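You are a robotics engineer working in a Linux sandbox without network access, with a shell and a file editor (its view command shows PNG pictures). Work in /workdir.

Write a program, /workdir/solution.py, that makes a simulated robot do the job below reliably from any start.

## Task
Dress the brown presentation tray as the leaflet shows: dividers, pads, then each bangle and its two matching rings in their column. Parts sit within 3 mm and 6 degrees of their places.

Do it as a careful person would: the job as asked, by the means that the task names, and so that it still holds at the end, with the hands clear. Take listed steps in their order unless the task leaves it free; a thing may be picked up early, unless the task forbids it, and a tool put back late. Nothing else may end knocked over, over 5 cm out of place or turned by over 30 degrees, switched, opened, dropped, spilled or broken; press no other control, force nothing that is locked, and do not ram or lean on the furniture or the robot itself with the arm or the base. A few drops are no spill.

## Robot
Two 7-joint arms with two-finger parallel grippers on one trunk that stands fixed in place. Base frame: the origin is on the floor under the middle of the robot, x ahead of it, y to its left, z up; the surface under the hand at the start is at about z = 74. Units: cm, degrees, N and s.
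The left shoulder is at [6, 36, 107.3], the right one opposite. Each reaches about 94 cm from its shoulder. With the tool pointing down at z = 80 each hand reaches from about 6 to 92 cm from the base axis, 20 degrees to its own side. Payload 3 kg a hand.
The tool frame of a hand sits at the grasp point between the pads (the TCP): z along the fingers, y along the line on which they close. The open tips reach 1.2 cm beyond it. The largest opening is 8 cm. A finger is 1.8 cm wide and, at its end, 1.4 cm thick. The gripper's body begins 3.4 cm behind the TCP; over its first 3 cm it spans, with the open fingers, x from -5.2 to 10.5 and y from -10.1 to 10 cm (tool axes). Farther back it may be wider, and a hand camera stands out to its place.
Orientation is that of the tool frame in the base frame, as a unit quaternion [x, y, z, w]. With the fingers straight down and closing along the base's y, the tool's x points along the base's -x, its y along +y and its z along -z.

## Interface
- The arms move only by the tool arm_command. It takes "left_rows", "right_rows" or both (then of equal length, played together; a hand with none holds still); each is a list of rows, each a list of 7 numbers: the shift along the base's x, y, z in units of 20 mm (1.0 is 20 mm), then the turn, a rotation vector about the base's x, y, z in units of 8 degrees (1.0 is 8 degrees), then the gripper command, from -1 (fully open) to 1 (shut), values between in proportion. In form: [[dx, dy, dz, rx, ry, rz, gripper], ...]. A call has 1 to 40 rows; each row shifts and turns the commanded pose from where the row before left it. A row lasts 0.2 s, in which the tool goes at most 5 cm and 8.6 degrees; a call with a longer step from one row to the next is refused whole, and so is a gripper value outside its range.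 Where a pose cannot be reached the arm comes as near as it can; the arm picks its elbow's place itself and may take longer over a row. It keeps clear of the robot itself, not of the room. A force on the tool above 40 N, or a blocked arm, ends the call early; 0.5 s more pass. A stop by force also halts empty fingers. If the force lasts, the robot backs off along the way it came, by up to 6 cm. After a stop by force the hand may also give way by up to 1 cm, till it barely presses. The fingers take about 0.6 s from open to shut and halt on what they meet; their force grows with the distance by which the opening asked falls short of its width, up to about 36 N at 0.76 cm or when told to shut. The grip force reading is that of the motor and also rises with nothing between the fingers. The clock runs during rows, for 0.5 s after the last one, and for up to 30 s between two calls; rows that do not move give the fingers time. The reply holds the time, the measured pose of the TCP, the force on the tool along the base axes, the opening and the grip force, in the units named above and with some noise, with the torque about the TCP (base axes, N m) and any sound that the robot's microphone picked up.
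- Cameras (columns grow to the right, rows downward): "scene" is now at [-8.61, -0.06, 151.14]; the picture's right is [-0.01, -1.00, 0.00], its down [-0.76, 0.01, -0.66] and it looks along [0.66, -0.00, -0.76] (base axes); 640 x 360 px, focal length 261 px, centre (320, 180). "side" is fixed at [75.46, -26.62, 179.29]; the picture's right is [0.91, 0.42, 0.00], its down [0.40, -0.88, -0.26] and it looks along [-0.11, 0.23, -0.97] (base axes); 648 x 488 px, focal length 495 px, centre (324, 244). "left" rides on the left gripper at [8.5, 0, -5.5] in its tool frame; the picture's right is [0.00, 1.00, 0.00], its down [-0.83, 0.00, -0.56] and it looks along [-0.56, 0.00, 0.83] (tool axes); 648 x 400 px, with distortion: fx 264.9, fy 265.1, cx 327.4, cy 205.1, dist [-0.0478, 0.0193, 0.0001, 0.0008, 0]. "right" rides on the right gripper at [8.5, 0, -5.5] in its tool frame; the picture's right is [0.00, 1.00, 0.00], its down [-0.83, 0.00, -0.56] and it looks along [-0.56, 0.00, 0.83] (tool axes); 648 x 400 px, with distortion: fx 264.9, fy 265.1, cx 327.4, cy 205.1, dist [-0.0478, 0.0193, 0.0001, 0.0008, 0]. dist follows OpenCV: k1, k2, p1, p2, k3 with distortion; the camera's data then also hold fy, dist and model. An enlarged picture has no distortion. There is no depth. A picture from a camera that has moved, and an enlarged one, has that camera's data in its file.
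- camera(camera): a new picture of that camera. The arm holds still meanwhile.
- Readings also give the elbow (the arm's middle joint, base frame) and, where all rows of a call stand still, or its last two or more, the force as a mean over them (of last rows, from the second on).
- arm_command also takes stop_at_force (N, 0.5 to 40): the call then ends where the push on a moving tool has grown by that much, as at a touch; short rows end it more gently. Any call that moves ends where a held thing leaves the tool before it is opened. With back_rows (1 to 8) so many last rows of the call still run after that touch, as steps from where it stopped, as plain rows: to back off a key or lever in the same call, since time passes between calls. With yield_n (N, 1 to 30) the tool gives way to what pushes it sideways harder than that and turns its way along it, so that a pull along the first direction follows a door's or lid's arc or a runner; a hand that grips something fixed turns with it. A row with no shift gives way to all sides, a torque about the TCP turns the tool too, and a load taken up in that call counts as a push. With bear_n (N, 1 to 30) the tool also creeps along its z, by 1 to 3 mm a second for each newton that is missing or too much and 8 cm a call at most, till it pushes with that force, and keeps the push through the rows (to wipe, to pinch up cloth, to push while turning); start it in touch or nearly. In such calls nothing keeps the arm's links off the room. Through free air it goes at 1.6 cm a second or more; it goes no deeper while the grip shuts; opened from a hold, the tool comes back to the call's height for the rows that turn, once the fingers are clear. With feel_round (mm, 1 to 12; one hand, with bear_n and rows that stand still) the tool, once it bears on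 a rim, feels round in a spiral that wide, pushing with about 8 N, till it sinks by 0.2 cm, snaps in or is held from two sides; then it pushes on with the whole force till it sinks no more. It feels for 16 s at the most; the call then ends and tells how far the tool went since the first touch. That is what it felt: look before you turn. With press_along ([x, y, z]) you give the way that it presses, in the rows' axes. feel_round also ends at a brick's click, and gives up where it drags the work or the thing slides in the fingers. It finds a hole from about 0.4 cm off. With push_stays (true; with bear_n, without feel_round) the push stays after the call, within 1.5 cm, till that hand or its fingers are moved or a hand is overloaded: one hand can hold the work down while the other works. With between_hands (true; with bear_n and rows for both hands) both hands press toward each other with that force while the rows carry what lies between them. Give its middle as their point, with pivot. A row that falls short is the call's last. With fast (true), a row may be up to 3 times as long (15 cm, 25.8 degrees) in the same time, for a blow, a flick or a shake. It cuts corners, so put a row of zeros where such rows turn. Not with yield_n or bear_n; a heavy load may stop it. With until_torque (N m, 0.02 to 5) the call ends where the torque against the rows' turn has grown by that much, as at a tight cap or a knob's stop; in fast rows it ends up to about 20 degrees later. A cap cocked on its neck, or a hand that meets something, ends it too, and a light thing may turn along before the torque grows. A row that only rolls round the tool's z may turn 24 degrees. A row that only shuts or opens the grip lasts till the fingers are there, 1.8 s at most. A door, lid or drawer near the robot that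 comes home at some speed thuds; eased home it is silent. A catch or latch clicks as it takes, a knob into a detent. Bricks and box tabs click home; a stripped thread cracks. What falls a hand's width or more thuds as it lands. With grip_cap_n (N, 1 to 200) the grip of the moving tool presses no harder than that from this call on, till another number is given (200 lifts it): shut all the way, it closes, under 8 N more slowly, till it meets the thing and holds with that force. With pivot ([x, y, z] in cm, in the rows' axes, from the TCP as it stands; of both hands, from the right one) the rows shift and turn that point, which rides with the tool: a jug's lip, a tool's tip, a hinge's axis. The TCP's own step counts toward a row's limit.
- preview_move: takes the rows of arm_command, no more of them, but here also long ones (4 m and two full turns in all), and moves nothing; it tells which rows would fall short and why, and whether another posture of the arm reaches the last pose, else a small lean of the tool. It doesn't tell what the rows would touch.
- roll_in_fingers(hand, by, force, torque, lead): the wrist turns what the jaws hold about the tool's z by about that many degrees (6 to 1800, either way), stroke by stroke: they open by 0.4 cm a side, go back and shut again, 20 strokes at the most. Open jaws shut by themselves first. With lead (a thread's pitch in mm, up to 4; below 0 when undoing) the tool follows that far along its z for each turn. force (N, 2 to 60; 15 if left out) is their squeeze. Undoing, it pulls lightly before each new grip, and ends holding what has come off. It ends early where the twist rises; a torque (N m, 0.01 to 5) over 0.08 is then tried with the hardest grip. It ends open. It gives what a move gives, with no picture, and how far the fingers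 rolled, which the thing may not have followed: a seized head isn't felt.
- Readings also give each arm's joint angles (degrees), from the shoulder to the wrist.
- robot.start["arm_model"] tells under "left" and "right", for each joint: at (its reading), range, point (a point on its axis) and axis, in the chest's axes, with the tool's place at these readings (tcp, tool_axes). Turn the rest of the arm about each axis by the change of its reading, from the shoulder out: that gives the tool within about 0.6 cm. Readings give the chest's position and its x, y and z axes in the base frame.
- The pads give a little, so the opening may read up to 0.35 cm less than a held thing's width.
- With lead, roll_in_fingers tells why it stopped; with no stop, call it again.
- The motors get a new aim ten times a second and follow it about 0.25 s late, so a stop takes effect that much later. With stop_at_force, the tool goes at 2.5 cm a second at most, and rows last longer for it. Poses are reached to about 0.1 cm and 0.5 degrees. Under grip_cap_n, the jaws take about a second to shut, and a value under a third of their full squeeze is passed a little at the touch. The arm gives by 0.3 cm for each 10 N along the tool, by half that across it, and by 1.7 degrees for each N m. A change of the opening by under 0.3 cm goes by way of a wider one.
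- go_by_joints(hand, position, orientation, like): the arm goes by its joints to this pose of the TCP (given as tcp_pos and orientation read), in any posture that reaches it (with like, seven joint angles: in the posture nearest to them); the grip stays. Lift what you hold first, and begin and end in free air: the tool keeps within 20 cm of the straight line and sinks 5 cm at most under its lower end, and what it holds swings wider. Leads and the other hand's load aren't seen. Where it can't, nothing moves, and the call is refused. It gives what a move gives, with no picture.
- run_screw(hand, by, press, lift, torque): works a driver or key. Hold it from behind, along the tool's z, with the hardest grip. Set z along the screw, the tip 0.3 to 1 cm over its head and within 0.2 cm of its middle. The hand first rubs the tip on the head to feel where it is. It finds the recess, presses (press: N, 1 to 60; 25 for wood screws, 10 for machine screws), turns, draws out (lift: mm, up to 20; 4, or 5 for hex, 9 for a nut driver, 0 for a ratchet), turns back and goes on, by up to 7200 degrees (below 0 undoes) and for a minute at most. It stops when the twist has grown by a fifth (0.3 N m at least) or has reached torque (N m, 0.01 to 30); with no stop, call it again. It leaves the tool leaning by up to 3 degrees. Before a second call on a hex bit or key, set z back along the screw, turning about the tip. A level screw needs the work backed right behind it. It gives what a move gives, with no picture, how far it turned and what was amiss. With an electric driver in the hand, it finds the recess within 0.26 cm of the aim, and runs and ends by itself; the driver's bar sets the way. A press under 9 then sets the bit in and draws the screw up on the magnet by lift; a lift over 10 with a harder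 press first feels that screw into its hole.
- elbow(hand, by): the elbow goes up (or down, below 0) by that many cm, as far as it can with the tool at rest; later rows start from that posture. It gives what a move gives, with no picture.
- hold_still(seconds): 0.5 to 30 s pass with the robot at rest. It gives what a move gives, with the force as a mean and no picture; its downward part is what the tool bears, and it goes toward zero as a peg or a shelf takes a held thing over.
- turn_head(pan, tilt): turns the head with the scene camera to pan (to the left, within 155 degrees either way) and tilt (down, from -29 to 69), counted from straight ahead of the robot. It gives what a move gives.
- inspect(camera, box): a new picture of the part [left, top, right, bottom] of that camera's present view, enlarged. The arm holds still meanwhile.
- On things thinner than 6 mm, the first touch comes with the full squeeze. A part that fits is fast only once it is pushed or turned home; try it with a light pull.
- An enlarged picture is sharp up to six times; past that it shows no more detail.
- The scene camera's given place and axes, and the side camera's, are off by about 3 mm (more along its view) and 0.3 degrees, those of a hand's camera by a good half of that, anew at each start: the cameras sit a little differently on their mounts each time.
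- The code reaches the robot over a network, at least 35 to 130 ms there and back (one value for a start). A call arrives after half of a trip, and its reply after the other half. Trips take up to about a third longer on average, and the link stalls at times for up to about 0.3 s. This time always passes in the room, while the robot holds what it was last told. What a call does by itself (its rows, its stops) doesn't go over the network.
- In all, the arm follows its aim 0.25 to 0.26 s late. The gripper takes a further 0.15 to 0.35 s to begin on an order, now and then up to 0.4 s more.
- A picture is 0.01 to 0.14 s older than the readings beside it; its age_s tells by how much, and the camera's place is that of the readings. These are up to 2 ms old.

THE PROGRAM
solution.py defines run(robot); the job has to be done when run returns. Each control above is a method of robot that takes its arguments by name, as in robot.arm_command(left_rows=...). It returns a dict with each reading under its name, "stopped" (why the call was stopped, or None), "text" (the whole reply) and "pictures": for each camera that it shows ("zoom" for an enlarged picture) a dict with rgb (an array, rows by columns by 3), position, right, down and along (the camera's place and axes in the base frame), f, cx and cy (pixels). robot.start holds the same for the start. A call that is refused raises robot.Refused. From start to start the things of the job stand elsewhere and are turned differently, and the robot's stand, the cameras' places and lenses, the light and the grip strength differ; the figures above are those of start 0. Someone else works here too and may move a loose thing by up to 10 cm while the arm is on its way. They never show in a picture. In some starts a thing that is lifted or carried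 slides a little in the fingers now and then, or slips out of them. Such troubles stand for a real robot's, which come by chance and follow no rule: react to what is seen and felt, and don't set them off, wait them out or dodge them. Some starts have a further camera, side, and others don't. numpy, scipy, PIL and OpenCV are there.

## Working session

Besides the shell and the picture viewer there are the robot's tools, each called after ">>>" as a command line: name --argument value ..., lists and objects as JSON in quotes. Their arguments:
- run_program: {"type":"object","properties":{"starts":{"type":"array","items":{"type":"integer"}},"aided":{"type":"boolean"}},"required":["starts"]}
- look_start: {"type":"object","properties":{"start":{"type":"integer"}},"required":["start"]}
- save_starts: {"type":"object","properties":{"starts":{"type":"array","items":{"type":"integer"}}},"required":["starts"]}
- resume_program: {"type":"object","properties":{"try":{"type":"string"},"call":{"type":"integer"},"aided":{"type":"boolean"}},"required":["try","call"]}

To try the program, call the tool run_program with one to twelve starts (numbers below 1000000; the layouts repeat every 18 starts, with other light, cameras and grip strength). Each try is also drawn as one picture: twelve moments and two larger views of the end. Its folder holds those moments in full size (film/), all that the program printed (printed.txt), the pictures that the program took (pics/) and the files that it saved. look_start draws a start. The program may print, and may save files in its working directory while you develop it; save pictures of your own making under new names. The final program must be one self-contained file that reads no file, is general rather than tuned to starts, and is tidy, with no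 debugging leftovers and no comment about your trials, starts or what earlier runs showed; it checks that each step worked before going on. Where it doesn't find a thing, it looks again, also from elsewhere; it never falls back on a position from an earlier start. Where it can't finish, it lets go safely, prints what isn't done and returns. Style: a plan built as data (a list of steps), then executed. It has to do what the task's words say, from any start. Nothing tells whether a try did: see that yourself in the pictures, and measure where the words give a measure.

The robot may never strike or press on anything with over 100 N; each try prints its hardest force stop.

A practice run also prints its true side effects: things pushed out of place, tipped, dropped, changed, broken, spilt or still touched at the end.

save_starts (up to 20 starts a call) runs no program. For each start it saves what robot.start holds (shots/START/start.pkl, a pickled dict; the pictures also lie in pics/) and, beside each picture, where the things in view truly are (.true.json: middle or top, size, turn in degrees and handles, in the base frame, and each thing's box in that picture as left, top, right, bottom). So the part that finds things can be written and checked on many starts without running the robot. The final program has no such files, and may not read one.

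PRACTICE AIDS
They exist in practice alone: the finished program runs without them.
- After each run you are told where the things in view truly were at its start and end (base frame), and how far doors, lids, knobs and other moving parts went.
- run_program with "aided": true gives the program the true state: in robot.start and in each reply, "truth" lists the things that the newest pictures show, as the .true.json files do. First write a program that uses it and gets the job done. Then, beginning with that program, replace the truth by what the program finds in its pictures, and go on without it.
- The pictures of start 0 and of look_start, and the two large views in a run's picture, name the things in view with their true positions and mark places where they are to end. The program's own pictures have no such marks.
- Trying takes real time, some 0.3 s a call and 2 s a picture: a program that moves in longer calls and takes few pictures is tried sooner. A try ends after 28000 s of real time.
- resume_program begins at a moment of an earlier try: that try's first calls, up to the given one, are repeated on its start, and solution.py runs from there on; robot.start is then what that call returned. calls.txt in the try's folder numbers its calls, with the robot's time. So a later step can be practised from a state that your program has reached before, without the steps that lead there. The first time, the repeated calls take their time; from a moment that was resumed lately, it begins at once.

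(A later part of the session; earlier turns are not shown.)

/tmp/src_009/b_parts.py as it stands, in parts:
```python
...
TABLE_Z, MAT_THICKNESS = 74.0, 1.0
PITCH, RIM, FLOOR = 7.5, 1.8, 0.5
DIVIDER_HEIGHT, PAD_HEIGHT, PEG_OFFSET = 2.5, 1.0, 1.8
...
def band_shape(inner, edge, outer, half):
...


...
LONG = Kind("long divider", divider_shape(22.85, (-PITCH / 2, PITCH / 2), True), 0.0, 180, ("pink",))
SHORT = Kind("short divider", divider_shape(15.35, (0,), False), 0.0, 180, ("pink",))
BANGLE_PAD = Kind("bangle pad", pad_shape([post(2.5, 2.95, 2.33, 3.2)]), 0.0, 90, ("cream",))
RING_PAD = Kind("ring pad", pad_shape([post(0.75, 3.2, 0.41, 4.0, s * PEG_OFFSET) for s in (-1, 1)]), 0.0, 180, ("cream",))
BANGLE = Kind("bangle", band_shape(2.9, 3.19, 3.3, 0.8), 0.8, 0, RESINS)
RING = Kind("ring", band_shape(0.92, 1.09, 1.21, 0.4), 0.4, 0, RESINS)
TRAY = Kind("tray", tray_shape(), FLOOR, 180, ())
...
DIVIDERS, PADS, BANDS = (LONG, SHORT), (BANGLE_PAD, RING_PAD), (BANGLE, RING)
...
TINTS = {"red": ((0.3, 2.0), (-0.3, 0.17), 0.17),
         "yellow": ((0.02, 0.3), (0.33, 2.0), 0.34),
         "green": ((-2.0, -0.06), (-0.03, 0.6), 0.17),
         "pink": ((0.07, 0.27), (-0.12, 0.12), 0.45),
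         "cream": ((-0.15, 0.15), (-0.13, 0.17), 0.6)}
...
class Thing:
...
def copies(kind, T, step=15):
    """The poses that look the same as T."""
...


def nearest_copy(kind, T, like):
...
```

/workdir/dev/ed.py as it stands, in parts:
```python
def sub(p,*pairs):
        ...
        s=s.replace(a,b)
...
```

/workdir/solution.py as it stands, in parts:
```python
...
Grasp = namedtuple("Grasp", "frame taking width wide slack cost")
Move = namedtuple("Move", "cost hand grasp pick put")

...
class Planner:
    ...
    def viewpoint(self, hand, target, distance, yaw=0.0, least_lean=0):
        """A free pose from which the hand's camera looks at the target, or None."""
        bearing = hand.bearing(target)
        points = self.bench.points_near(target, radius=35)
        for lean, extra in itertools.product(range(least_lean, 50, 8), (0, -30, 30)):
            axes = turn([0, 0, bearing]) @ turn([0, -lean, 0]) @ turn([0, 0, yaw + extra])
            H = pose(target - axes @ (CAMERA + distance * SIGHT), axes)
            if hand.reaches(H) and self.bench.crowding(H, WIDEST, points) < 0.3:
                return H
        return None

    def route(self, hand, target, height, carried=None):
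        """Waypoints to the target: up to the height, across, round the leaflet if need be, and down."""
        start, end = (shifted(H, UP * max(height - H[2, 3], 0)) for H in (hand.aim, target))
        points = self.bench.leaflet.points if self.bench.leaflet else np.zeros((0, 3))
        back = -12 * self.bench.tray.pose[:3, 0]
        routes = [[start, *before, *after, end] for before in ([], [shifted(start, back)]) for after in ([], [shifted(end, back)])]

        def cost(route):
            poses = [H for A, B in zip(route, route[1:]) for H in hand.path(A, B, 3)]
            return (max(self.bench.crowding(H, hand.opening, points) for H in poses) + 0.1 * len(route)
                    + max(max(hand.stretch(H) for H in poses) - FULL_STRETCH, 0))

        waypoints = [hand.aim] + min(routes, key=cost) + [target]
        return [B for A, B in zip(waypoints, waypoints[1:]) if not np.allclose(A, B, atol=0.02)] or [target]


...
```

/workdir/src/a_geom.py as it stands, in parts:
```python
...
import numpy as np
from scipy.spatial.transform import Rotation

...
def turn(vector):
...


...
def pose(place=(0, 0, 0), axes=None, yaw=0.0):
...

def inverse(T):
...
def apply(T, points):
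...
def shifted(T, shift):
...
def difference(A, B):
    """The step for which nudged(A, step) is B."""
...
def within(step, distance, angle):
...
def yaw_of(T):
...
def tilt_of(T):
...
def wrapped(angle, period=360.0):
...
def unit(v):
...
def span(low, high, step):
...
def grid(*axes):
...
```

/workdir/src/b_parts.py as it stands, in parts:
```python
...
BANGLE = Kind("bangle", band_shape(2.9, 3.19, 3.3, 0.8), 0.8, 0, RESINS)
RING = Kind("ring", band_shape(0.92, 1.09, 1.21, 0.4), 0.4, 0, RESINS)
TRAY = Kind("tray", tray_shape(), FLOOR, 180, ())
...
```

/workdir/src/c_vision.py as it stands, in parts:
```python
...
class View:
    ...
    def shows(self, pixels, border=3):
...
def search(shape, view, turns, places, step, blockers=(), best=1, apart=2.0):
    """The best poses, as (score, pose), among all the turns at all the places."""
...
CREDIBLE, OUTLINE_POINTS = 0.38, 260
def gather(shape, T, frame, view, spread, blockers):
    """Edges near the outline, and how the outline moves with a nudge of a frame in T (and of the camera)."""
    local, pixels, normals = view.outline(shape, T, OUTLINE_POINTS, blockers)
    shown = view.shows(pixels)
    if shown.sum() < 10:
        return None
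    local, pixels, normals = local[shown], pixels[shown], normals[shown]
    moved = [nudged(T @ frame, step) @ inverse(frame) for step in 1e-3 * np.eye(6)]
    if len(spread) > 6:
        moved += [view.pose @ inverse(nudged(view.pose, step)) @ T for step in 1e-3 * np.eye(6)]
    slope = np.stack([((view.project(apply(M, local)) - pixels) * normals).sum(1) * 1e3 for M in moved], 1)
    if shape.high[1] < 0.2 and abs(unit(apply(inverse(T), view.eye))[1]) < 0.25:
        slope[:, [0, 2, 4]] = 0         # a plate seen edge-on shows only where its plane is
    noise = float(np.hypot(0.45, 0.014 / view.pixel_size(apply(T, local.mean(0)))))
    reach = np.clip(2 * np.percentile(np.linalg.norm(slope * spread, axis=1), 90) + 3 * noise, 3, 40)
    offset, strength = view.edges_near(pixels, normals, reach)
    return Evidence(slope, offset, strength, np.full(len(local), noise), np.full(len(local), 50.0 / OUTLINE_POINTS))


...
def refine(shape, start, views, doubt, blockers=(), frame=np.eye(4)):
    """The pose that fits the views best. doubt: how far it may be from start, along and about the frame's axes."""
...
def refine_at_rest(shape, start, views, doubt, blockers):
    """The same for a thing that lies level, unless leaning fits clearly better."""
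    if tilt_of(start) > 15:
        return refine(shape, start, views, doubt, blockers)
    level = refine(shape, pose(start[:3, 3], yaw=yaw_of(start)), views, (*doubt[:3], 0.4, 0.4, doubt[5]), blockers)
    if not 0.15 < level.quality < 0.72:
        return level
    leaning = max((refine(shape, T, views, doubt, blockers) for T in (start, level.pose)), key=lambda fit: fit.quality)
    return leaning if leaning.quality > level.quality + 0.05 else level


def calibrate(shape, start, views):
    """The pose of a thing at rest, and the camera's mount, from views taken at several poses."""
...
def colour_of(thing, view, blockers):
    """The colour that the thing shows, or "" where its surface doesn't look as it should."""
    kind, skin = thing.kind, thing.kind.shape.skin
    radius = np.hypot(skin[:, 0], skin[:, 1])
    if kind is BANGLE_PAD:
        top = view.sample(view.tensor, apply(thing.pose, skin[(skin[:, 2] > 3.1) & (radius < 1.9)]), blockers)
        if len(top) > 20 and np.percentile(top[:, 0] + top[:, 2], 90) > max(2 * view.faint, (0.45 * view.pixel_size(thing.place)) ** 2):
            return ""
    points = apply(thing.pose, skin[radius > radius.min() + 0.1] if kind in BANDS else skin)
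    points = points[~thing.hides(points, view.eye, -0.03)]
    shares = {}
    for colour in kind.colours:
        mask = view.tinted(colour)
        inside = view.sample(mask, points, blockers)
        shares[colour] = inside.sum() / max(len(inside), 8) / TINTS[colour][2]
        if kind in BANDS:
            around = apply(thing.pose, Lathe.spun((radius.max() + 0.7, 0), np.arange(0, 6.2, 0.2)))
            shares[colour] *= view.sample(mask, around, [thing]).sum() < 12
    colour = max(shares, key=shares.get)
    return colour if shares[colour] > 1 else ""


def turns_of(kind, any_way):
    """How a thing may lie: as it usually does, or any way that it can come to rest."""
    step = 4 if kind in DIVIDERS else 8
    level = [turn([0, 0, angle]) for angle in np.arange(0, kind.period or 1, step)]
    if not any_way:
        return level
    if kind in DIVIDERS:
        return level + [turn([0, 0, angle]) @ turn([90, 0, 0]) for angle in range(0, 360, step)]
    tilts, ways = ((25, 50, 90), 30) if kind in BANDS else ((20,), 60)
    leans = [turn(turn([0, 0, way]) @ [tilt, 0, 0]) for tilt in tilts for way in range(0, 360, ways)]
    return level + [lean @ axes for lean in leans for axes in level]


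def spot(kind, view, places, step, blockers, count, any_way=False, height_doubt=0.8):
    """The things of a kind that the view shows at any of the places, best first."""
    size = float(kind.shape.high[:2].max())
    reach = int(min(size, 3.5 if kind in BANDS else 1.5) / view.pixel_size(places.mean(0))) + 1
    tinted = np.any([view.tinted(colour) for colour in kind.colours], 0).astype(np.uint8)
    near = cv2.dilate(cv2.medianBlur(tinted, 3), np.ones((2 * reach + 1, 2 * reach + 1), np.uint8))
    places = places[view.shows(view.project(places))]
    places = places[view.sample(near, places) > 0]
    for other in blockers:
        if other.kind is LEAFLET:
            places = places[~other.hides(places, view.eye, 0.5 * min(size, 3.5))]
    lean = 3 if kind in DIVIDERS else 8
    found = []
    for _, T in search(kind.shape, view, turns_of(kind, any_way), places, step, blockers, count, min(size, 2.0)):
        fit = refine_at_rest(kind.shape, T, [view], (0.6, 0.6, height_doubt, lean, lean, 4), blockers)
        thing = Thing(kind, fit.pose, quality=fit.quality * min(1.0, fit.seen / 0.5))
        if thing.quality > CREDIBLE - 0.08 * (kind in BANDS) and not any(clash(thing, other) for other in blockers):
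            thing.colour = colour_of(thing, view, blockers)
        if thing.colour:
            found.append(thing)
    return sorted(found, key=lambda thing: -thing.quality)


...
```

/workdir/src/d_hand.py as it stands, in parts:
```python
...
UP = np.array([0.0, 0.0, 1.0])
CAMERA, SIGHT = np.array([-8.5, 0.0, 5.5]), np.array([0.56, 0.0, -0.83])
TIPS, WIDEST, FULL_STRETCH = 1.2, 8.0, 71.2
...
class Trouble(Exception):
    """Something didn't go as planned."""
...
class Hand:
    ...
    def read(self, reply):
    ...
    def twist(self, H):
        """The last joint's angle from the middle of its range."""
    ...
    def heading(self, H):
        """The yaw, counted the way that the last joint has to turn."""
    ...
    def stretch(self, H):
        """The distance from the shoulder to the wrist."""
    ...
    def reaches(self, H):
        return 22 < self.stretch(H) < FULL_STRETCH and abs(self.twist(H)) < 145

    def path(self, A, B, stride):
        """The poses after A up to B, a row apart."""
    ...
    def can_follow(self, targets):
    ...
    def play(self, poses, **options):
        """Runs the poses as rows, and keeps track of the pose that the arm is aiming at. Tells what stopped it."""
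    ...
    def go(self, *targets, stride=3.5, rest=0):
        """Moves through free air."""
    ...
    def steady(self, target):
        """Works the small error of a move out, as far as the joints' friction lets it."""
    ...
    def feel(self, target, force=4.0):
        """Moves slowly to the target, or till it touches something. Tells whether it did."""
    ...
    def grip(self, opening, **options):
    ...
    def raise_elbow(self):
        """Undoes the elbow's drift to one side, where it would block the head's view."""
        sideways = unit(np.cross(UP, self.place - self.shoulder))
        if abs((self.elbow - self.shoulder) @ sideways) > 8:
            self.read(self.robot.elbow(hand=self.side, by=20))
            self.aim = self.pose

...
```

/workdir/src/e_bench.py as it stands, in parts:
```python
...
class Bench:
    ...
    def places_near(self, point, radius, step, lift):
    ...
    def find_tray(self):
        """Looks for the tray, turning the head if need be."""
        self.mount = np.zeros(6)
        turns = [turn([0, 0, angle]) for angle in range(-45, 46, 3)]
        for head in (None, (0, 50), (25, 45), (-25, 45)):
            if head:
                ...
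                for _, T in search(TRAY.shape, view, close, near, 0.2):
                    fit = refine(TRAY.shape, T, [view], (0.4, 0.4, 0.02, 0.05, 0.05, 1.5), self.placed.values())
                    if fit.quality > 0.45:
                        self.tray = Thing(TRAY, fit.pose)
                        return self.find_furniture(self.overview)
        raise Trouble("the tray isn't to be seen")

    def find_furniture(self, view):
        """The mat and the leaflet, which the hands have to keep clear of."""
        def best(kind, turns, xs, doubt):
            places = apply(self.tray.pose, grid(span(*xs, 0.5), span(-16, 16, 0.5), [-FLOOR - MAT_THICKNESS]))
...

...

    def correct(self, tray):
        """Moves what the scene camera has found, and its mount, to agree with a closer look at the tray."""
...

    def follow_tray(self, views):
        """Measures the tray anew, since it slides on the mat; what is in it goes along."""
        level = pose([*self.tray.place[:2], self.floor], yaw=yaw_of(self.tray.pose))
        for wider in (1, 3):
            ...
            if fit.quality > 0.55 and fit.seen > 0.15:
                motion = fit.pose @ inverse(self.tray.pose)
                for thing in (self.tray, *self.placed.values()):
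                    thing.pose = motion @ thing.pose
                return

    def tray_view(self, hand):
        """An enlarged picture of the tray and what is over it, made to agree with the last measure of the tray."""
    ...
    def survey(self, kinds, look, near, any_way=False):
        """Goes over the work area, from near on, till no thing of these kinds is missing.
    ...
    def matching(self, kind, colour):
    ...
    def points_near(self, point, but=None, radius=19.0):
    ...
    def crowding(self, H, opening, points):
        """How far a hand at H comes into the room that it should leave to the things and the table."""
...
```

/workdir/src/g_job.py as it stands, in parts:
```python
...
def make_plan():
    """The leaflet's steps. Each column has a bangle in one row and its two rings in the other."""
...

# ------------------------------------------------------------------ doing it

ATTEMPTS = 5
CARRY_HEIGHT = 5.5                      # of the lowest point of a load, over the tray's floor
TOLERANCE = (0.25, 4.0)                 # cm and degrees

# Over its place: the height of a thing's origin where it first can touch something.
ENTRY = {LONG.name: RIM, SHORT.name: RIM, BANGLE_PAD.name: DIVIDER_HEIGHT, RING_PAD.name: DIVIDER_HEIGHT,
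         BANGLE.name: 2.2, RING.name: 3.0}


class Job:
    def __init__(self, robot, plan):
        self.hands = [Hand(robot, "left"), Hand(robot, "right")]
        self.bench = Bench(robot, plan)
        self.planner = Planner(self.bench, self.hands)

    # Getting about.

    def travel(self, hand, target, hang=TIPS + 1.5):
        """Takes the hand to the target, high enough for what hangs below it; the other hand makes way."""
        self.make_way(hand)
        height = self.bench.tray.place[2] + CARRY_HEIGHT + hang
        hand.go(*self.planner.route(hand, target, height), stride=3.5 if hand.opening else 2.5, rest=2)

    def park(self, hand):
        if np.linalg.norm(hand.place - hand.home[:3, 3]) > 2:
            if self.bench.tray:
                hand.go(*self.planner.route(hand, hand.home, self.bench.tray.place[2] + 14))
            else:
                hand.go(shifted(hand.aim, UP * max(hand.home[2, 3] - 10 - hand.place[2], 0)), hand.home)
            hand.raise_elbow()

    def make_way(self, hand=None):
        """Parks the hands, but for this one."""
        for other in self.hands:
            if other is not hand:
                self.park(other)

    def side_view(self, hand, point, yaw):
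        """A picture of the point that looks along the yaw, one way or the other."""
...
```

View /workdir/dev/m1.png

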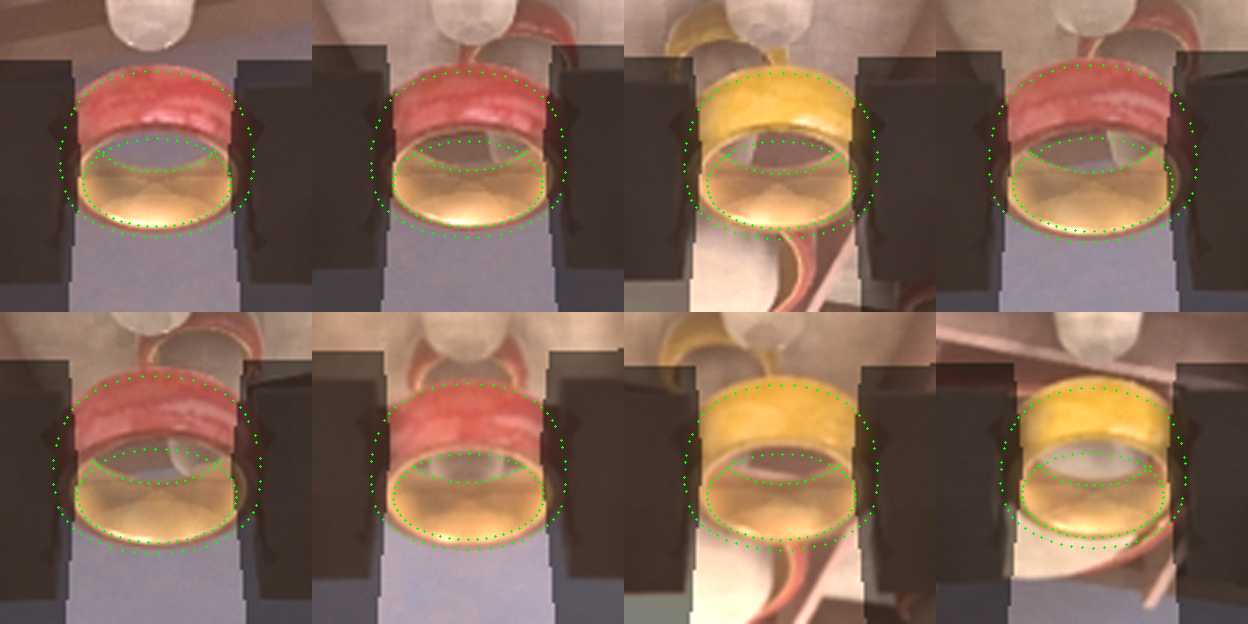

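```bash
cd /workdir && cp -r src dev/src_013 && cat dev/ed.py && cd dev && python - <<'E'
from ed import sub
sub('src/b_parts.py','band_shape(0.92, 1.09, 1.21, 0.4)','band_shape(0.88, 1.1, 1.17, 0.38)')
sub('src/c_vision.py','''    if shape.high[1] < 0.2 and abs(unit(apply(inverse(T), view.eye))[1]) < 0.25:
        slope[:, [0, 2, 4]] = 0         # a plate seen edge-on shows only where its plane is
''','''    if shape.high[1] < 0.2 and abs(unit(apply(inverse(T), view.eye))[1]) < 0.25:
        slope[:, [0, 2, 4]] = 0         # a plate seen edge-on shows only where its plane is
    if shape.high.max() < 1.5:          # a small, shiny thing's size doesn't tell how far away it is
        sight = unit(view.eye - T[:3, 3]) @ (T @ frame)[:3, :3]
        slope[:, :3] -= np.outer(slope[:, :3] @ sight, sight)
''','''    if tilt_of(start) > 15:
        return refine(shape, start, views, doubt, blockers)
    level = refine(shape, pose(start[:3, 3], yaw=yaw_of(start)), views, (*doubt[:3], 0.4, 0.4, doubt[5]), blockers)
    if not 0.15 < level.quality < 0.72:
        return level
''','''    if tilt_of(start) > 40:
        return refine(shape, start, views, doubt, blockers)
    level = refine(shape, pose(start[:3, 3], yaw=yaw_of(start)), views, (*doubt[:3], 0.4, 0.4, doubt[5]), blockers)
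    if tilt_of(start) < 5 and not 0.15 < level.quality < 0.72:
        return level
''','''        shares[colour] = inside.sum() / max(len(inside), 8) / TINTS[colour][2]
''','''        shares[colour] = inside.sum() / max(len(inside), 8) / TINTS[colour][2] * (1.7 if kind is BANGLE else 1)
''','''        return level + [turn([0, 0, angle]) @ turn([90, 0, 0]) for angle in range(0, 360, step)]
''','''        return level + [turn([0, 0, angle]) @ turn([roll, 0, 0]) for roll in (30, 60, 90) for angle in range(0, 360, step)]
''','''    lean = 3 if kind in DIVIDERS else 8
''','''    lean = 3 if kind in DIVIDERS and not any_way else 8
''')
sub('src/d_hand.py','''        return 22 < self.stretch(H) < FULL_STRETCH and abs(self.twist(H)) < 145''','''        return H[2, 2] > 0.6 and 22 < self.stretch(H) < FULL_STRETCH and abs(self.twist(H)) < 145''',
'''        """Undoes the elbow's drift to one side, where it would block the head's view."""''','''        """Undoes the elbow's drift to one side, where it would come near the wall or block the head's view."""''',
'''@ sideways) > 8:''','''@ sideways) > 7:''')
sub('src/e_bench.py','''        """Looks for the tray, turning the head if need be."""
        self.mount = np.zeros(6)
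''','''        """The tray's pose as the head sees it, turning if need be."""
''','''                    fit = refine(TRAY.shape, T, [view], (0.4, 0.4, 0.02, 0.05, 0.05, 1.5), self.placed.values())
                    if fit.quality > 0.45:
                        self.tray = Thing(TRAY, fit.pose)
                        return self.find_furniture(self.overview)
''','''                    fit = refine(TRAY.shape, T, [view], (0.4, 0.4, 0.02, 0.05, 0.05, 1.5))
                    if fit.quality > 0.45:
                        return fit.pose
''','''    def find_furniture(self, view):
        """The mat and the leaflet, which the hands have to keep clear of."""
''','''    def find_furniture(self):
        """The tray, the mat and the leaflet, which the hands have to keep clear of."""
        self.tray = Thing(TRAY, self.find_tray())
        view = self.overview

''','''    def follow_tray(self, views):
        """Measures the tray anew, since it slides on the mat; what is in it goes along."""
''','''    def move_tray(self, T):
        """What is in the tray goes along."""
        motion = T @ inverse(self.tray.pose)
        for thing in (self.tray, *self.placed.values()):
            thing.pose = motion @ thing.pose

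    def follow_tray(self, views):
        """Measures the tray anew, since it slides on the mat. Tells whether the views show it."""
''','''                motion = fit.pose @ inverse(self.tray.pose)
                for thing in (self.tray, *self.placed.values()):
                    thing.pose = motion @ thing.pose
                return
''','''                self.move_tray(fit.pose)
                return True
        return False
''')
E
cat > /workdir/src/f_planner.py <<'E'


# ------------------------------------------------------------------ how to take a thing and put it down

@dataclass
class Hold:
    """A way for the fingers to sit on a thing."""
    contact: np.ndarray                 # the middle between the fingers, with the hand's axes
    depth: float                        # how far the tips reach past it
    width: float                        # of what is between the fingers
    wide: float                         # the opening before gripping
    slack: float                        # the opening after letting go
    drop: float = 0.0                   # how far over its place it is let go, for the fingers' sake
    lean: int = 32                      # how far the hand may lean about the line on which it closes
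    rolls: tuple = ()                   # how far it may be rolled against the thing
    cost: float = 0.0
    flat: bool = False                  # of a divider that lies flat, and has to change hands


def divider_holds(kind, offset):
    """By its faces; or else by its edges near either end, with the camera beyond that end."""
    ends = [pose([s * (kind.shape.high[0] - 1.2), 0, DIVIDER_HEIGHT / 2], np.array([[-s, 0, 0], [0, 0, 1], [0, s, 0]])) for s in (-1, 1)]
    return [Hold(pose([offset, 0, 1.7]), 0.8, 0.3, 1.9, 1.3, rolls=(4, 8, 20, 32)),
            *[Hold(end, 0.1, DIVIDER_HEIGHT, 4.0, 4.0, lean=16, rolls=(15, 30), cost=2, flat=True) for end in ends]]


HOLDS = {LONG.name: divider_holds(LONG, 0.0),
         SHORT.name: divider_holds(SHORT, -2.0),
         BANGLE_PAD.name: [Hold(pose([0, 0, 2.3], yaw=45), 0.6, 5.0, 7.0, 5.45, rolls=(10, 20))],
         RING_PAD.name: [Hold(pose([0, PEG_OFFSET, 2.3], yaw=yaw), 0.8, 1.5, 3.6, 2.4, rolls=(10, 20)) for yaw in (90, -90)],
         BANGLE.name: [Hold(pose(), 0.45, 6.6, 8.0, 7.3, drop=1.35, lean=64)],
         RING.name: [Hold(pose(), 0.9, 2.42, 3.8, 3.1, drop=0.7), Hold(pose(), 0.3, 2.42, 3.8, 3.1, drop=0.1, lean=64, cost=1)]}

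# The hand in the thing's axes. frame: once it is gripped; taking: before that, for the thing rolls
# into line with the fingers; setting: to put it aside, on a level place
Grasp = namedtuple("Grasp", "cost hold frame taking setting wide")
Move = namedtuple("Move", "cost hand grasp pick put")


def grasps(kind):
    """All the ways to grip a kind of thing, plainest first."""
    found = []
    for hold in HOLDS[kind.name]:
        def hand_at(lean, roll=0):
            return hold.contact @ pose(axes=turn([roll, 0, 0]) @ turn([0, lean, 0])) @ pose([0, 0, TIPS - hold.depth])

        for lean, roll in itertools.product(range(-hold.lean, hold.lean + 1, 8), (0, *hold.rolls, *-np.array(hold.rolls))):
            cost = hold.cost + abs(lean) * (0.2 if kind is BANGLE_PAD else 0.1) + 1.5 * abs(roll) ** 0.5
            if hold.flat:
                lying = pose(axes=turn([90, 0, 0]))
                found.append(Grasp(cost, hold, hand_at(lean, roll), hand_at(lean, roll), lying @ hand_at(lean), hold.wide))
            else:
                setting = hand_at(np.clip(lean, -24, 24) if kind in BANDS else lean)
                found.append(Grasp(cost, hold, hand_at(lean), hand_at(lean, roll), setting, hold.wide + abs(roll) / 25))
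    return sorted(found, key=lambda grasp: grasp.cost)


class Planner:
    def __init__(self, bench, hands):
        self.bench, self.hands = bench, hands
        self.blocked = []

    def pose_cost(self, hand, H, opening, points):
        failed = sum(np.linalg.norm(H[:3, 3] - B[:3, 3]) < 2.5 and abs(wrapped(yaw_of(H) - yaw_of(B), 180)) < 25
                     for B in self.blocked)
        return (10 * self.bench.crowding(H, opening, points) + 3 * failed + 0.3 * max(hand.stretch(H) - 68, 0)
                + 8 * abs(H[2, 1]) + (hand.twist(H) / 150) ** 4 + 0.01 * abs(H[1, 3] - hand.shoulder[1]))

    def poses(self, hand, kind, T, frame, opening, points):
        """The hand's poses, each with its cost, that have this frame on a thing at T."""
        return [(self.pose_cost(hand, H, opening, points), H) for H in (copy @ frame for copy in copies(kind, T))
                if hand.reaches(H) and abs(H[2, 1]) < 0.4]

    def puts(self, hand, kind, grasp, goal, points, aside=False):
        if aside:
            return self.poses(hand, kind, shifted(goal, UP * min(grasp.hold.drop, 0.7)), grasp.setting, grasp.hold.slack, points)
        if grasp.hold.flat:
            return [(0.0, self.meeting(hand) @ grasp.frame)]
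        return self.poses(hand, kind, shifted(goal, UP * grasp.hold.drop), grasp.frame, grasp.hold.slack, points)

    def moves(self, thing, goal, aside=False):
        """The ways to bring the thing to the goal, best first."""
        here, there = (self.bench.points_near(T[:3, 3], thing) for T in (thing.pose, goal))
        moves = []
        for grasp, hand in itertools.product(grasps(thing.kind), self.hands):
            if len(moves) > 3 and grasp.cost > moves[3].cost:
                break
            picks = self.poses(hand, thing.kind, thing.pose, grasp.taking, grasp.wide, here)
            puts = self.puts(hand, thing.kind, grasp, goal, there, aside) if picks else []
            for (a, pick), (b, put) in itertools.product(picks, puts):
                turning = abs(hand.heading(pick) - hand.heading(put)) + abs(hand.heading(pick) - hand.heading(hand.aim)) / 2
                moves.append(Move(grasp.cost + a + b + 0.003 * turning, hand, grasp, pick, put))
            moves = sorted(moves, key=lambda move: move.cost)[:8]
        return moves

    def free_spots(self, thing):
        """Level places with room all round, in front of the tray."""
        bench, spots = self.bench, []
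        others = cKDTree(np.vstack([other.points for other in bench.things(thing) if other is not bench.mat])[:, :2])
        for place in bench.places((-33, -12), (-21, 21), 3, thing.kind.rest):
            T = pose(place, yaw=yaw_of(bench.tray.pose) + 90)
            room = apply(T, thing.kind.shape.corners + 1.5 * np.sign(thing.kind.shape.corners)) * [1, 1, 0]
            level = not bench.mat or len(set(bench.mat.holds(room + UP * (bench.table + MAT_THICKNESS / 2)))) == 1
            if level and others.query(apply(T, thing.kind.shape.skin)[:, :2])[0].min() > 4.5:
                spots.append(T)
        return sorted(spots, key=lambda T: np.linalg.norm(T[:3, 3] - bench.tray.place))

    def first_leg(self, thing, goal):
        """The best moves, and whether they end at the goal, or at a spot from which the thing is better taken there."""
        direct = self.moves(thing, goal)
        if thing.kind in DIVIDERS or (direct and direct[0].cost < 4):
            return direct, True
        for spot in self.free_spots(thing)[:1]:
            start, first = thing.pose, self.moves(thing, spot, aside=True)
            thing.pose = spot
            second = self.moves(thing, goal)
            thing.pose = start
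            if first and second and (not direct or first[0].cost + second[0].cost + 0.5 < direct[0].cost):
                return first, False
        return direct, True

    def put_aside(self, thing, move):
        """Where the hand can be rid of a thing that it holds."""
        for spot in self.free_spots(thing):
            puts = self.puts(move.hand, thing.kind, move.grasp, spot, self.bench.points_near(spot[:3, 3], thing), aside=True)
            if puts:
                return min(puts, key=lambda put: put[0] + 0.003 * abs(move.hand.heading(put[1]) - move.hand.heading(move.hand.aim)))[1]
        return move.pick

    def meeting(self, hand):
        """Where a hand holds out a divider that lay flat: with its top edge leaning toward the other hand."""
        middle = hand.shoulder + [44, -36 * hand.sign, -10]
        return pose(middle, turn([45 * hand.sign, 0, 0]) @ turn([0, 0, 90 - 90 * hand.sign]))

    def take_over(self, thing, giver, goal):
        """The move by which the other hand takes the divider that is held out, with its camera on the free side."""
        hand, kind = self.hands[giver is self.hands[0]], thing.kind
        there, moves = self.bench.points_near(goal[:3, 3], thing), []
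        for grasp in grasps(kind):
            if not grasp.hold.flat and np.allclose(grasp.frame, grasp.taking):
                pick = max((T @ grasp.frame for T in copies(kind, thing.pose)), key=lambda H: H[:3, 0] @ (giver.place - thing.place))
                moves += [Move(grasp.cost + cost, hand, grasp, pick, put) for cost, put in self.puts(hand, kind, grasp, goal, there)]
        if not moves:
            raise Trouble("the other hand can't bring it there")
        return min(moves, key=lambda move: move.cost)

    def viewpoint(self, hand, target, distance, yaw=0.0, least_lean=0):
        """A free pose from which the hand's camera looks at the target, or None."""
        bearing = hand.bearing(target)
        points = self.bench.points_near(target, radius=35)
        for lean, extra in itertools.product(range(least_lean, 50, 8), (0, -30, 30)):
            axes = turn([0, 0, bearing]) @ turn([0, -lean, 0]) @ turn([0, 0, yaw + extra])
            H = pose(target - axes @ (CAMERA + distance * SIGHT), axes)
            if hand.reaches(H) and self.bench.crowding(H, WIDEST, points) < 0.3:
                return H
        return None

    def route(self, hand, target, height):
        """Waypoints to the target: up to the height, across, round the leaflet if need be, and down."""
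        start, end = (shifted(H, UP * max(height - H[2, 3], 0)) for H in (hand.aim, target))
        points = self.bench.leaflet.points if self.bench.leaflet else np.zeros((0, 3))
        back = -12 * self.bench.tray.pose[:3, 0]
        routes = [[start, *before, *after, end] for before in ([], [shifted(start, back)]) for after in ([], [shifted(end, back)])]

        def cost(route):
            poses = [H for A, B in zip(route, route[1:]) for H in hand.path(A, B, 3)]
            return (max(self.bench.crowding(H, hand.opening, points) for H in poses) + 0.1 * len(route)
                    + max(max(hand.stretch(H) for H in poses) - FULL_STRETCH, 0))

        waypoints = [hand.aim] + min(routes, key=cost) + [target]
        return [B for A, B in zip(waypoints, waypoints[1:]) if not np.allclose(A, B, atol=0.02)] or [target]
E
cd /workdir/dev && python - <<'E'
from ed import sub
sub('src/a_geom.py','from scipy.spatial.transform','from scipy.spatial import cKDTree\nfrom scipy.spatial.transform')
s=open('/workdir/src/g_job.py').read()
head=s[:s.index('# ------------------------------------------------------------------ doing it')]
body='''# ------------------------------------------------------------------ doing it

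ATTEMPTS = 8
CARRY_HEIGHT = 5.5                      # of the lowest point of a load, over the tray's floor
TOLERANCE = (0.25, 4.0)                 # cm and degrees

# Over its place: the height of a thing's origin where it first can touch something.
ENTRY = {LONG.name: RIM, SHORT.name: RIM, BANGLE_PAD.name: DIVIDER_HEIGHT, RING_PAD.name: DIVIDER_HEIGHT,
         BANGLE.name: 2.2, RING.name: 3.0}


class Job:
    def __init__(self, robot, plan):
        self.hands = [Hand(robot, "left"), Hand(robot, "right")]
        self.bench = Bench(robot, plan)
        self.planner = Planner(self.bench, self.hands)

    # Getting about.

    def travel(self, hand, target, hang=TIPS + 1.5):
        """Takes the hand to the target, high enough for what hangs below it; the other hand makes way."""
        self.make_way(hand)
        if not within(difference(hand.aim, target), 0.3, 1):
            if hand.opening:
                hand.raise_elbow()
            height = self.bench.tray.place[2] + CARRY_HEIGHT + hang
            hand.go(*self.planner.route(hand, target, height), stride=3.5 if hand.opening else 2.5, rest=2)

    def park(self, hand):
        if np.linalg.norm(hand.place - hand.home[:3, 3]) > 2:
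            hand.raise_elbow()
            if self.bench.tray:
                hand.go(*self.planner.route(hand, hand.home, self.bench.tray.place[2] + 14))
            else:
                hand.go(shifted(hand.aim, UP * max(hand.home[2, 3] - 10 - hand.place[2], 0)), hand.home)
            hand.raise_elbow()

    def make_way(self, hand=None):
        """Parks the hands, but for this one."""
        for other in self.hands:
            if other is not hand:
                self.park(other)

    def view_from(self, hand, H):
        """A picture from that pose, or None where there is none or the hand can't get there."""
        self.make_way(hand)
        if H is None or not hand.can_follow([H]):
            return None
        hand.opening = WIDEST
        self.travel(hand, H)
        return hand.look()

    def side_view(self, hand, point, yaw):
        """A picture of the point that looks along the yaw, one way or the other, or None."""
        return self.view_from(hand, self.planner.viewpoint(hand, point, 19, wrapped(yaw - hand.bearing(point), 180)))

    def sweep_view(self, points):
        """A picture of these points from the hand on their side, or None."""
        middle = points.mean(0)
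        for hand in sorted(self.hands, key=lambda hand: abs(hand.shoulder[1] - middle[1])):
            view = self.view_from(hand, self.planner.viewpoint(hand, middle, 27))
            if view:
                return view
        return None

    # Finding things.

    def measure_tray(self, hand):
        """Looks at the tray from several sides, which also tells how the hand's camera sits."""
        bench = self.bench
        sides = ((21, 75 * hand.sign, 0), (24, 0, 0), (19, -75 * hand.sign, 0), (19, -110 * hand.sign, 24))
        views = [self.view_from(hand, self.planner.viewpoint(hand, bench.tray.place + RIM * UP, *side)) for side in sides]
        views = [view for view in views if view]
        if len(views) < 2:
            raise Trouble(f"the {hand.side} hand can't look at the tray")
        rough = refine(TRAY.shape, bench.tray.pose, views, (0.8, 0.8, 0.4, 0.1, 0.1, 1.0))
        fit, mount = calibrate(TRAY.shape, pose(rough.pose[:3, 3], yaw=yaw_of(rough.pose)), views)
        if fit.quality < 0.6:
            raise Trouble(f"the {hand.side} hand doesn't see the tray where the head does")
        hand.mount = mount
        bench.correct(fit.pose)

    def prepare(self):
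        bench = self.bench
        self.make_way()
        bench.find_furniture()
        bench.survey(DIVIDERS + PADS + BANDS, bench.zoom, bench.tray.place)
        for hand in self.hands:
            if not hand.mount.any():
                self.measure_tray(hand)

    def find_tray_again(self):
        """Lets the head look for the tray. Tells whether it has been moved."""
        self.make_way()
        T = self.bench.find_tray()
        moved = not within(difference(self.bench.tray.pose, T), 0.4, 1.5)
        if moved:
            self.bench.move_tray(T)
        return moved

    def look_at_tray(self, hand, H, hang=TIPS + 1.5):
        """A picture from H, by which the tray is measured anew. If it has been moved, H goes along."""
        local = inverse(self.bench.tray.pose) @ H
        for last in (False, True):
            self.travel(hand, self.bench.tray.pose @ local, hang)
            view = hand.look()
            if self.bench.follow_tray([view]) or last:
                return view
            self.find_tray_again()

    def sight(self, thing, view):
        """Finds the thing in the view, where it was or near by. If it isn't there, it is forgotten."""
        bench, kind = self.bench, thing.kind
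        step = 0.2 if kind is RING else 0.3
        close = thing.place + grid(span(-2, 2, step), span(-2, 2, step), [0])
        around = bench.places_near(thing.place, 12, step, kind.rest + 0.3)
        heaped = np.vstack([bench.places_near(thing.place, 12, 1.5 * step, kind.rest + lift) for lift in (0.5, 2, 3.5)])
        found = []
        for places, count, any_way in ((close, 2, False), (around, 5, False), (heaped, 8, True)):
            if view and not any(seen.quality > (0.45 if thing.quality else 0.7) for seen in found):
                sightings = spot(kind, view, places, step * (1 + 0.5 * any_way), bench.blockers(thing), count, any_way)
                found += [seen for seen in sightings if seen.colour == thing.colour and seen.quality > 0.42]
        if not found:
            bench.loose.remove(thing)
            bench.mirages.append(thing)
            raise Trouble("it isn't where it was")
        best = max(found, key=lambda seen: seen.quality)
        thing.pose, thing.quality = nearest_copy(kind, best.pose, thing.pose), best.quality

    def locate(self, thing, views):
        """Measures the thing in views from afar and from close by. Tells whether the last one bears that out."""
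        kind, blockers, starts = thing.kind, self.bench.blockers(thing), [thing.pose]
        if kind is RING:
            ray = thing.place + span(-3, 3, 0.15)[:, None] * unit(thing.place - views[0].eye)
            starts += [T for _, T in search(kind.shape, views[-1], [thing.pose[:3, :3]], ray, 0.2, blockers)]
        lean = 8 if kind is RING else 3
        doubt = (0.3, 0.3, 0.5, 0.5 if kind in DIVIDERS and tilt_of(thing.pose) < 5 else lean, lean, 2)
        fit = max((refine_at_rest(kind.shape, T, views, doubt, blockers) for T in starts), key=lambda fit: fit.quality)
        if refine(kind.shape, fit.pose, views[-1:], (0.05, 0.05, 0.05, 0.5, 0.5, 0.5), blockers).quality < CREDIBLE:
            return False
        thing.pose = nearest_copy(kind, fit.pose, thing.pose)
        return True

    def find(self, step):
        """A loose thing for the step: one that is known, or else one that a new look shows."""
        bench = self.bench
        for any_way, look in itertools.product((False, True), (bench.zoom, self.sweep_view)):
            if not bench.matching(step.kind, step.colour):
                if look == bench.zoom:
                    self.make_way()
                clues = [thing.place for thing in bench.loose + bench.mirages if thing.kind is step.kind]
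                bench.survey((step.kind,), look, clues[-1] if clues else bench.tray.place, any_way)
        things = bench.matching(step.kind, step.colour)
        if not things:
            raise Trouble("it isn't to be seen")
        goal = apply(bench.tray.pose, step.goal[:3, 3])
        thing = min(things, key=lambda thing: np.linalg.norm(thing.place - goal) * (thing.quality > 0))
        if not thing.quality:
            self.sight(thing, self.sweep_view(thing.points))
        return thing

    # Taking a thing.

    def choose(self, thing, goal):
        moves, direct = self.planner.first_leg(thing, goal)
        for move in moves:
            self.make_way(move.hand)
            if move.hand.can_follow([shifted(move.pick, 8 * UP), move.pick, shifted(move.pick, 6 * UP), shifted(move.put, 6 * UP), move.put]):
                return move, direct
        thing.quality = 0
        raise Trouble("no hand can bring it there")

    def approach(self, thing, goal):
        """Brings a hand close over the thing, looking on the way. Gives the move, and whether it ends at the goal."""
        views = []
        for _ in range(7):
            move, direct = self.choose(thing, goal)
            hand, planned = move.hand, thing.pose

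            def pick():
                return thing.pose @ inverse(planned) @ move.pick

            if not views:
                hand.opening = WIDEST
                far = thing.kind in (*DIVIDERS, RING) and self.side_view(hand, thing.place, yaw_of(move.pick) + 90)
                if not far:
                    self.travel(hand, shifted(move.pick, 9 * UP))
                views = [far or hand.look()]
                self.sight(thing, views[0])
                if not within(difference(planned, thing.pose), 2, 10):
                    continue
            hand.opening = move.grasp.wide
            self.travel(hand, shifted(pick(), 4 * UP))
            views.append(hand.look())
            if not self.locate(thing, views):
                views = []
            elif within(difference(planned, thing.pose), 2, 10):
                return move._replace(pick=pick()), direct
        thing.quality = 0
        raise Trouble("it doesn't show clearly")

    def take(self, move, way=UP):
        """Comes in against the way and grips. Gives the thing's pose in the hand."""
        hand, hold = move.hand, move.grasp.hold
        hand.go(shifted(move.pick, 3 * way))
        if hand.feel(shifted(move.pick, -0.5 * hold.flat * way)) and (hand.place - move.pick[:3, 3]) @ way > 0.3:
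            self.planner.blocked.append(move.pick)
            raise Trouble("the fingers met something on the way down")
        hand.grip(0)
        if not max(hold.width - 0.45, 0.12) < hand.width < hold.width + 0.3:
            self.planner.blocked.append(move.pick)
            raise Trouble(f"the fingers closed to {hand.width} cm")
        return pose(apply(inverse(hand.pose), move.pick[:3, 3]) * [1, 0, 1]) @ inverse(move.grasp.frame)

    @staticmethod
    def holds(move):
        width = move.grasp.hold.width
        return not move.hand.opening and max(width - 0.7, 0.12) < move.hand.width < width + 0.3

    def check_hold(self, move):
        if not self.holds(move):
            raise Trouble("it slipped out of the fingers")

    def hand_over(self, thing, move, held, goal):
        """Holds out a divider that lay flat, for the other hand to grip its faces. Gives that hand's move and hold."""
        giver, shape = move.hand, thing.kind.shape
        self.travel(giver, pose(move.put[:3, 3], giver.aim[:3, :3]))
        giver.go(move.put, rest=2)
        views = [giver.look()]
        self.check_hold(move)
        thing.pose = refine(shape, giver.pose @ held, views, (0.4, 0.1, 0.2, 8, 2, 5), (), inverse(held)).pose
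        onward, planned = self.planner.take_over(thing, giver, goal), thing.pose
        taker, way = onward.hand, onward.pick[:3, 2]
        try:
            taker.opening = 4.5
            taker.go(shifted(onward.pick, 18 * way), shifted(onward.pick, 4 * way), rest=3)
            views.append(taker.look())
            thing.pose = refine(shape, thing.pose, views, (0.2, 0.3, 0.2, 3, 1, 2)).pose
            onward = onward._replace(pick=thing.pose @ inverse(planned) @ onward.pick)
            held = self.take(onward, way)
        except Exception:
            self.withdraw(taker)
            raise
        self.withdraw(giver)
        return onward, held

    @staticmethod
    def withdraw(hand):
        hand.grip(4.5)
        hand.go(shifted(hand.aim, 16 * hand.aim[:3, 2]), stride=2)

    # Putting it down.

    def measure_hold(self, thing, move, held, view):
        """The thing's pose in the hand, as the view shows it: where it was gripped, or slid down a little."""
        hand, kind = move.hand, thing.kind
        thing.pose = hand.pose @ held
        views = [view, self.bench.tray_view(hand)] if kind in DIVIDERS else [view]
        frame = inverse(thing.pose) @ pose(apply(thing.pose, move.grasp.hold.contact[:3, 3]), yaw=yaw_of(hand.pose))
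        roll, spin = (0.3, 0.3) if kind in DIVIDERS else (2.5, 1) if kind in BANDS else (0.5, 2)
        doubts = [(0.12, 0.06, 0.12, roll, 2, spin), (0.15 if kind is RING else 0.5, 0.06, 0.6, roll, 6, 2 * spin)]
        fit, slid = (refine(kind.shape, thing.pose, views, doubt, (), frame) for doubt in doubts)
        fit = slid if slid.quality > fit.quality + 0.04 else fit
        if fit.quality > CREDIBLE:
            thing.pose = nearest_copy(kind, fit.pose, thing.pose)
        return inverse(hand.pose) @ thing.pose

    def press_home(self, move, target, gap, reaches):
        """Lowers a thing to within gap of the target, feeling round where it stands on an edge. Tells whether it got there."""
        hand = move.hand
        hand.feel(shifted(target, -0.4 * UP), 3 if move.grasp.hold.drop else 5)
        for reach in reaches:
            self.check_hold(move)
            if hand.place[2] > target[2, 3] + gap:
                hand.play([hand.aim] * 2, bear_n=8, feel_round=reach, press_along=[0, 0, -1])
        self.check_hold(move)
        return hand.place[2] < target[2, 3] + gap

    @staticmethod
    def ease_off(hand, target):
        """Lifts the fingers just clear of what they stand on, right over the target."""
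        clear = shifted(target, UP * (hand.place[2] + 0.2 - target[2, 3]))
        hand.go(clear, rest=1)
        hand.steady(clear)

    def put(self, thing, move, held, goal):
        """Carries the thing to the goal (in the tray's axes) and sets it down there, still in the fingers."""
        hand, hold, kind, bench = move.hand, move.grasp.hold, thing.kind, self.bench
        like = inverse(bench.tray.pose) @ move.put @ held
        hang = move.put[2, 3] - (move.put @ held)[2, 3] + kind.rest
        show = move.put
        if kind is SHORT:
            turned = [pose(move.put[:3, 3], turn([0, 0, yaw]) @ move.put[:3, :3]) for yaw in (-90, 90)]
            show = min(turned, key=lambda H: abs(hand.heading(H) - hand.heading(hand.aim)) + 999 * (not hand.reaches(H)))
        show = inverse(bench.tray.pose) @ shifted(show, UP * (bench.tray.place[2] + CARRY_HEIGHT + hang - show[2, 3]))
        for tries in range(3):
            if tries == 2:
                self.find_tray_again()
            thing.pose = bench.tray.pose @ show @ held
            view = self.look_at_tray(hand, bench.tray.pose @ show, hang)
            self.check_hold(move)
            held = self.measure_hold(thing, move, held, view)
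            target = bench.tray.pose @ nearest_copy(kind, goal, like) @ inverse(held)
            entry = shifted(target, UP * (ENTRY[kind.name] + 0.5))
            hand.go(shifted(entry, UP * max(hand.place[2] - entry[2, 3], 0)), entry, stride=1.5, rest=1)
            if self.press_home(move, target, 0.4 + hold.drop, {BANGLE.name: (), RING.name: (4,)}.get(kind.name, (2, 2, 3))):
                if kind in BANDS:
                    self.ease_off(hand, target)
                thing.pose = hand.pose @ held
                return
            hand.go(shifted(hand.aim, 2.5 * UP), stride=1.0)
        raise Trouble("it doesn't go into its place")

    def set_down(self, thing, move, H):
        """Puts the thing aside, with the hand at H."""
        move.hand.go(shifted(move.hand.aim, 2 * UP), stride=1.0)
        self.travel(move.hand, shifted(H, 2 * UP), hang=3.5)
        move.hand.feel(shifted(H, -1.2 * UP), 3)
        self.check_hold(move)
        thing.pose = move.hand.pose @ inverse(move.grasp.setting) @ pose(axes=turn([90 * move.grasp.hold.flat, 0, 0]))

    def let_go(self, thing, move):
        """Opens the fingers and lifts them away. If they have lost the thing, it is to be looked for on their way."""
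        hand = move.hand
        if not hand.opening and not self.holds(move):
            back = (move.pick[:3, 3] - hand.place) * [1, 1, 0]
            place = (hand.pose @ inverse(move.grasp.frame))[:3, 3] + unit(back) * min(np.linalg.norm(back) / 2, 6)
            thing.pose, thing.quality = pose(self.bench.places_near(place, 0, 1, thing.kind.rest)[0], yaw=yaw_of(thing.pose)), 0
        hand.grip(min(max(move.grasp.hold.slack, hand.opening, hand.width + 0.5), WIDEST))
        hand.go(shifted(hand.aim, 3 * UP), stride=1.0)
        hand.opening = WIDEST
        hand.go(shifted(hand.aim, 4 * UP), rest=3)

    # Checking.

    def sits_right(self, step, thing, views):
        """Measures a thing that should be in its place: as if it lay there, and as if it might not."""
        goal, shape, blockers = self.bench.tray.pose @ step.goal, step.kind.shape, self.bench.blockers(thing)
        seated = refine(shape, goal, views, (0.2, 0.2, 0.03, 0.2, 0.2, 1.5), blockers)
        free = refine(shape, goal, views, (0.4, 0.4, 0.8, 0.5 if step.kind in DIVIDERS else 5, 5, 3), blockers)
        fit = free if free.quality > seated.quality + 0.17 else seated
        thing.pose, thing.quality = nearest_copy(step.kind, fit.pose, goal), fit.quality
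        return fit.quality > 0.3 and within(difference(goal, thing.pose), *TOLERANCE)

    def in_place(self, step, thing, hand):
        """Checks the thing that the hand has just let go of; if need be, also from the side."""
        views = [self.look_at_tray(hand, hand.aim)]
        if step.kind not in DIVIDERS and self.sits_right(step, thing, views):
            return True
        views += filter(None, [self.side_view(hand, apply(self.bench.tray.pose, step.goal[:3, 3]) + UP, yaw_of(hand.pose) + 90)])
        self.bench.follow_tray(views)
        return self.sits_right(step, thing, views)

    # A step.

    def attempt(self, step):
        bench = self.bench
        thing = self.find(step)
        for _ in range(2):
            goal = bench.tray.pose @ step.goal
            move, direct = self.approach(thing, goal)
            try:
                held = self.take(move)
                if move.grasp.hold.flat:
                    move, held = self.hand_over(thing, move, held, goal)
                if direct:
                    self.put(thing, move, held, step.goal)
                else:
                    self.set_down(thing, move, move.put)
            except Exception:
                if self.holds(move):
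                    self.set_down(thing, move, self.planner.put_aside(thing, move))
                raise
            finally:
                self.let_go(thing, move)
            if direct:
                if not self.in_place(step, thing, move.hand):
                    raise Trouble("it doesn't sit right")
                thing.pose = bench.tray.pose @ step.goal
                bench.loose.remove(thing)
                bench.placed[step.name] = thing
                return

    def do(self, step):
        for _ in range(ATTEMPTS):
            if step.name in self.bench.placed or any(name not in self.bench.placed for name in step.needs):
                return
            try:
                self.attempt(step)
            except Trouble as trouble:
                print(f"{step.name}: {trouble}")


def run(robot):
    plan = make_plan()
    job = Job(robot, plan)
    job.prepare()
    for step in plan:
        job.do(step)
    job.make_way()
    undone = [step.name for step in plan if step.name not in job.bench.placed]
    print("Not done: " + ", ".join(undone) if undone else "The tray is dressed.")
'''
open('/workdir/src/g_job.py','w').write(head+body)
E
grep -h calib /workdir/runs/013_*/log.txt | head -3
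```

```text
def sub(p,*pairs):
    p='/workdir/'+p; s=open(p).read()
    for a,b in zip(pairs[::2],pairs[1::2]):
        assert s.count(a)==1,(p,a,s.count(a))
        s=s.replace(a,b)
    open(p,'w').write(s)
[22 58s] calib left [67.43  0.06 75.51] yaw 0.2 tilt 0.1 [ 0.06  0.08 -0.06 -0.07  0.01 -0.09]
[36 80s] calib right [67.42 -0.03 75.44] yaw -0.0 tilt 0.1 [ 0.02 -0.2  -0.09  0.01 -0.04  0.02]
[22 48s] calib left [77.53  5.01 75.51] yaw -0.0 tilt 0.1 [-0.04 -0.02  0.01 -0.03  0.19 -0.  ]
```

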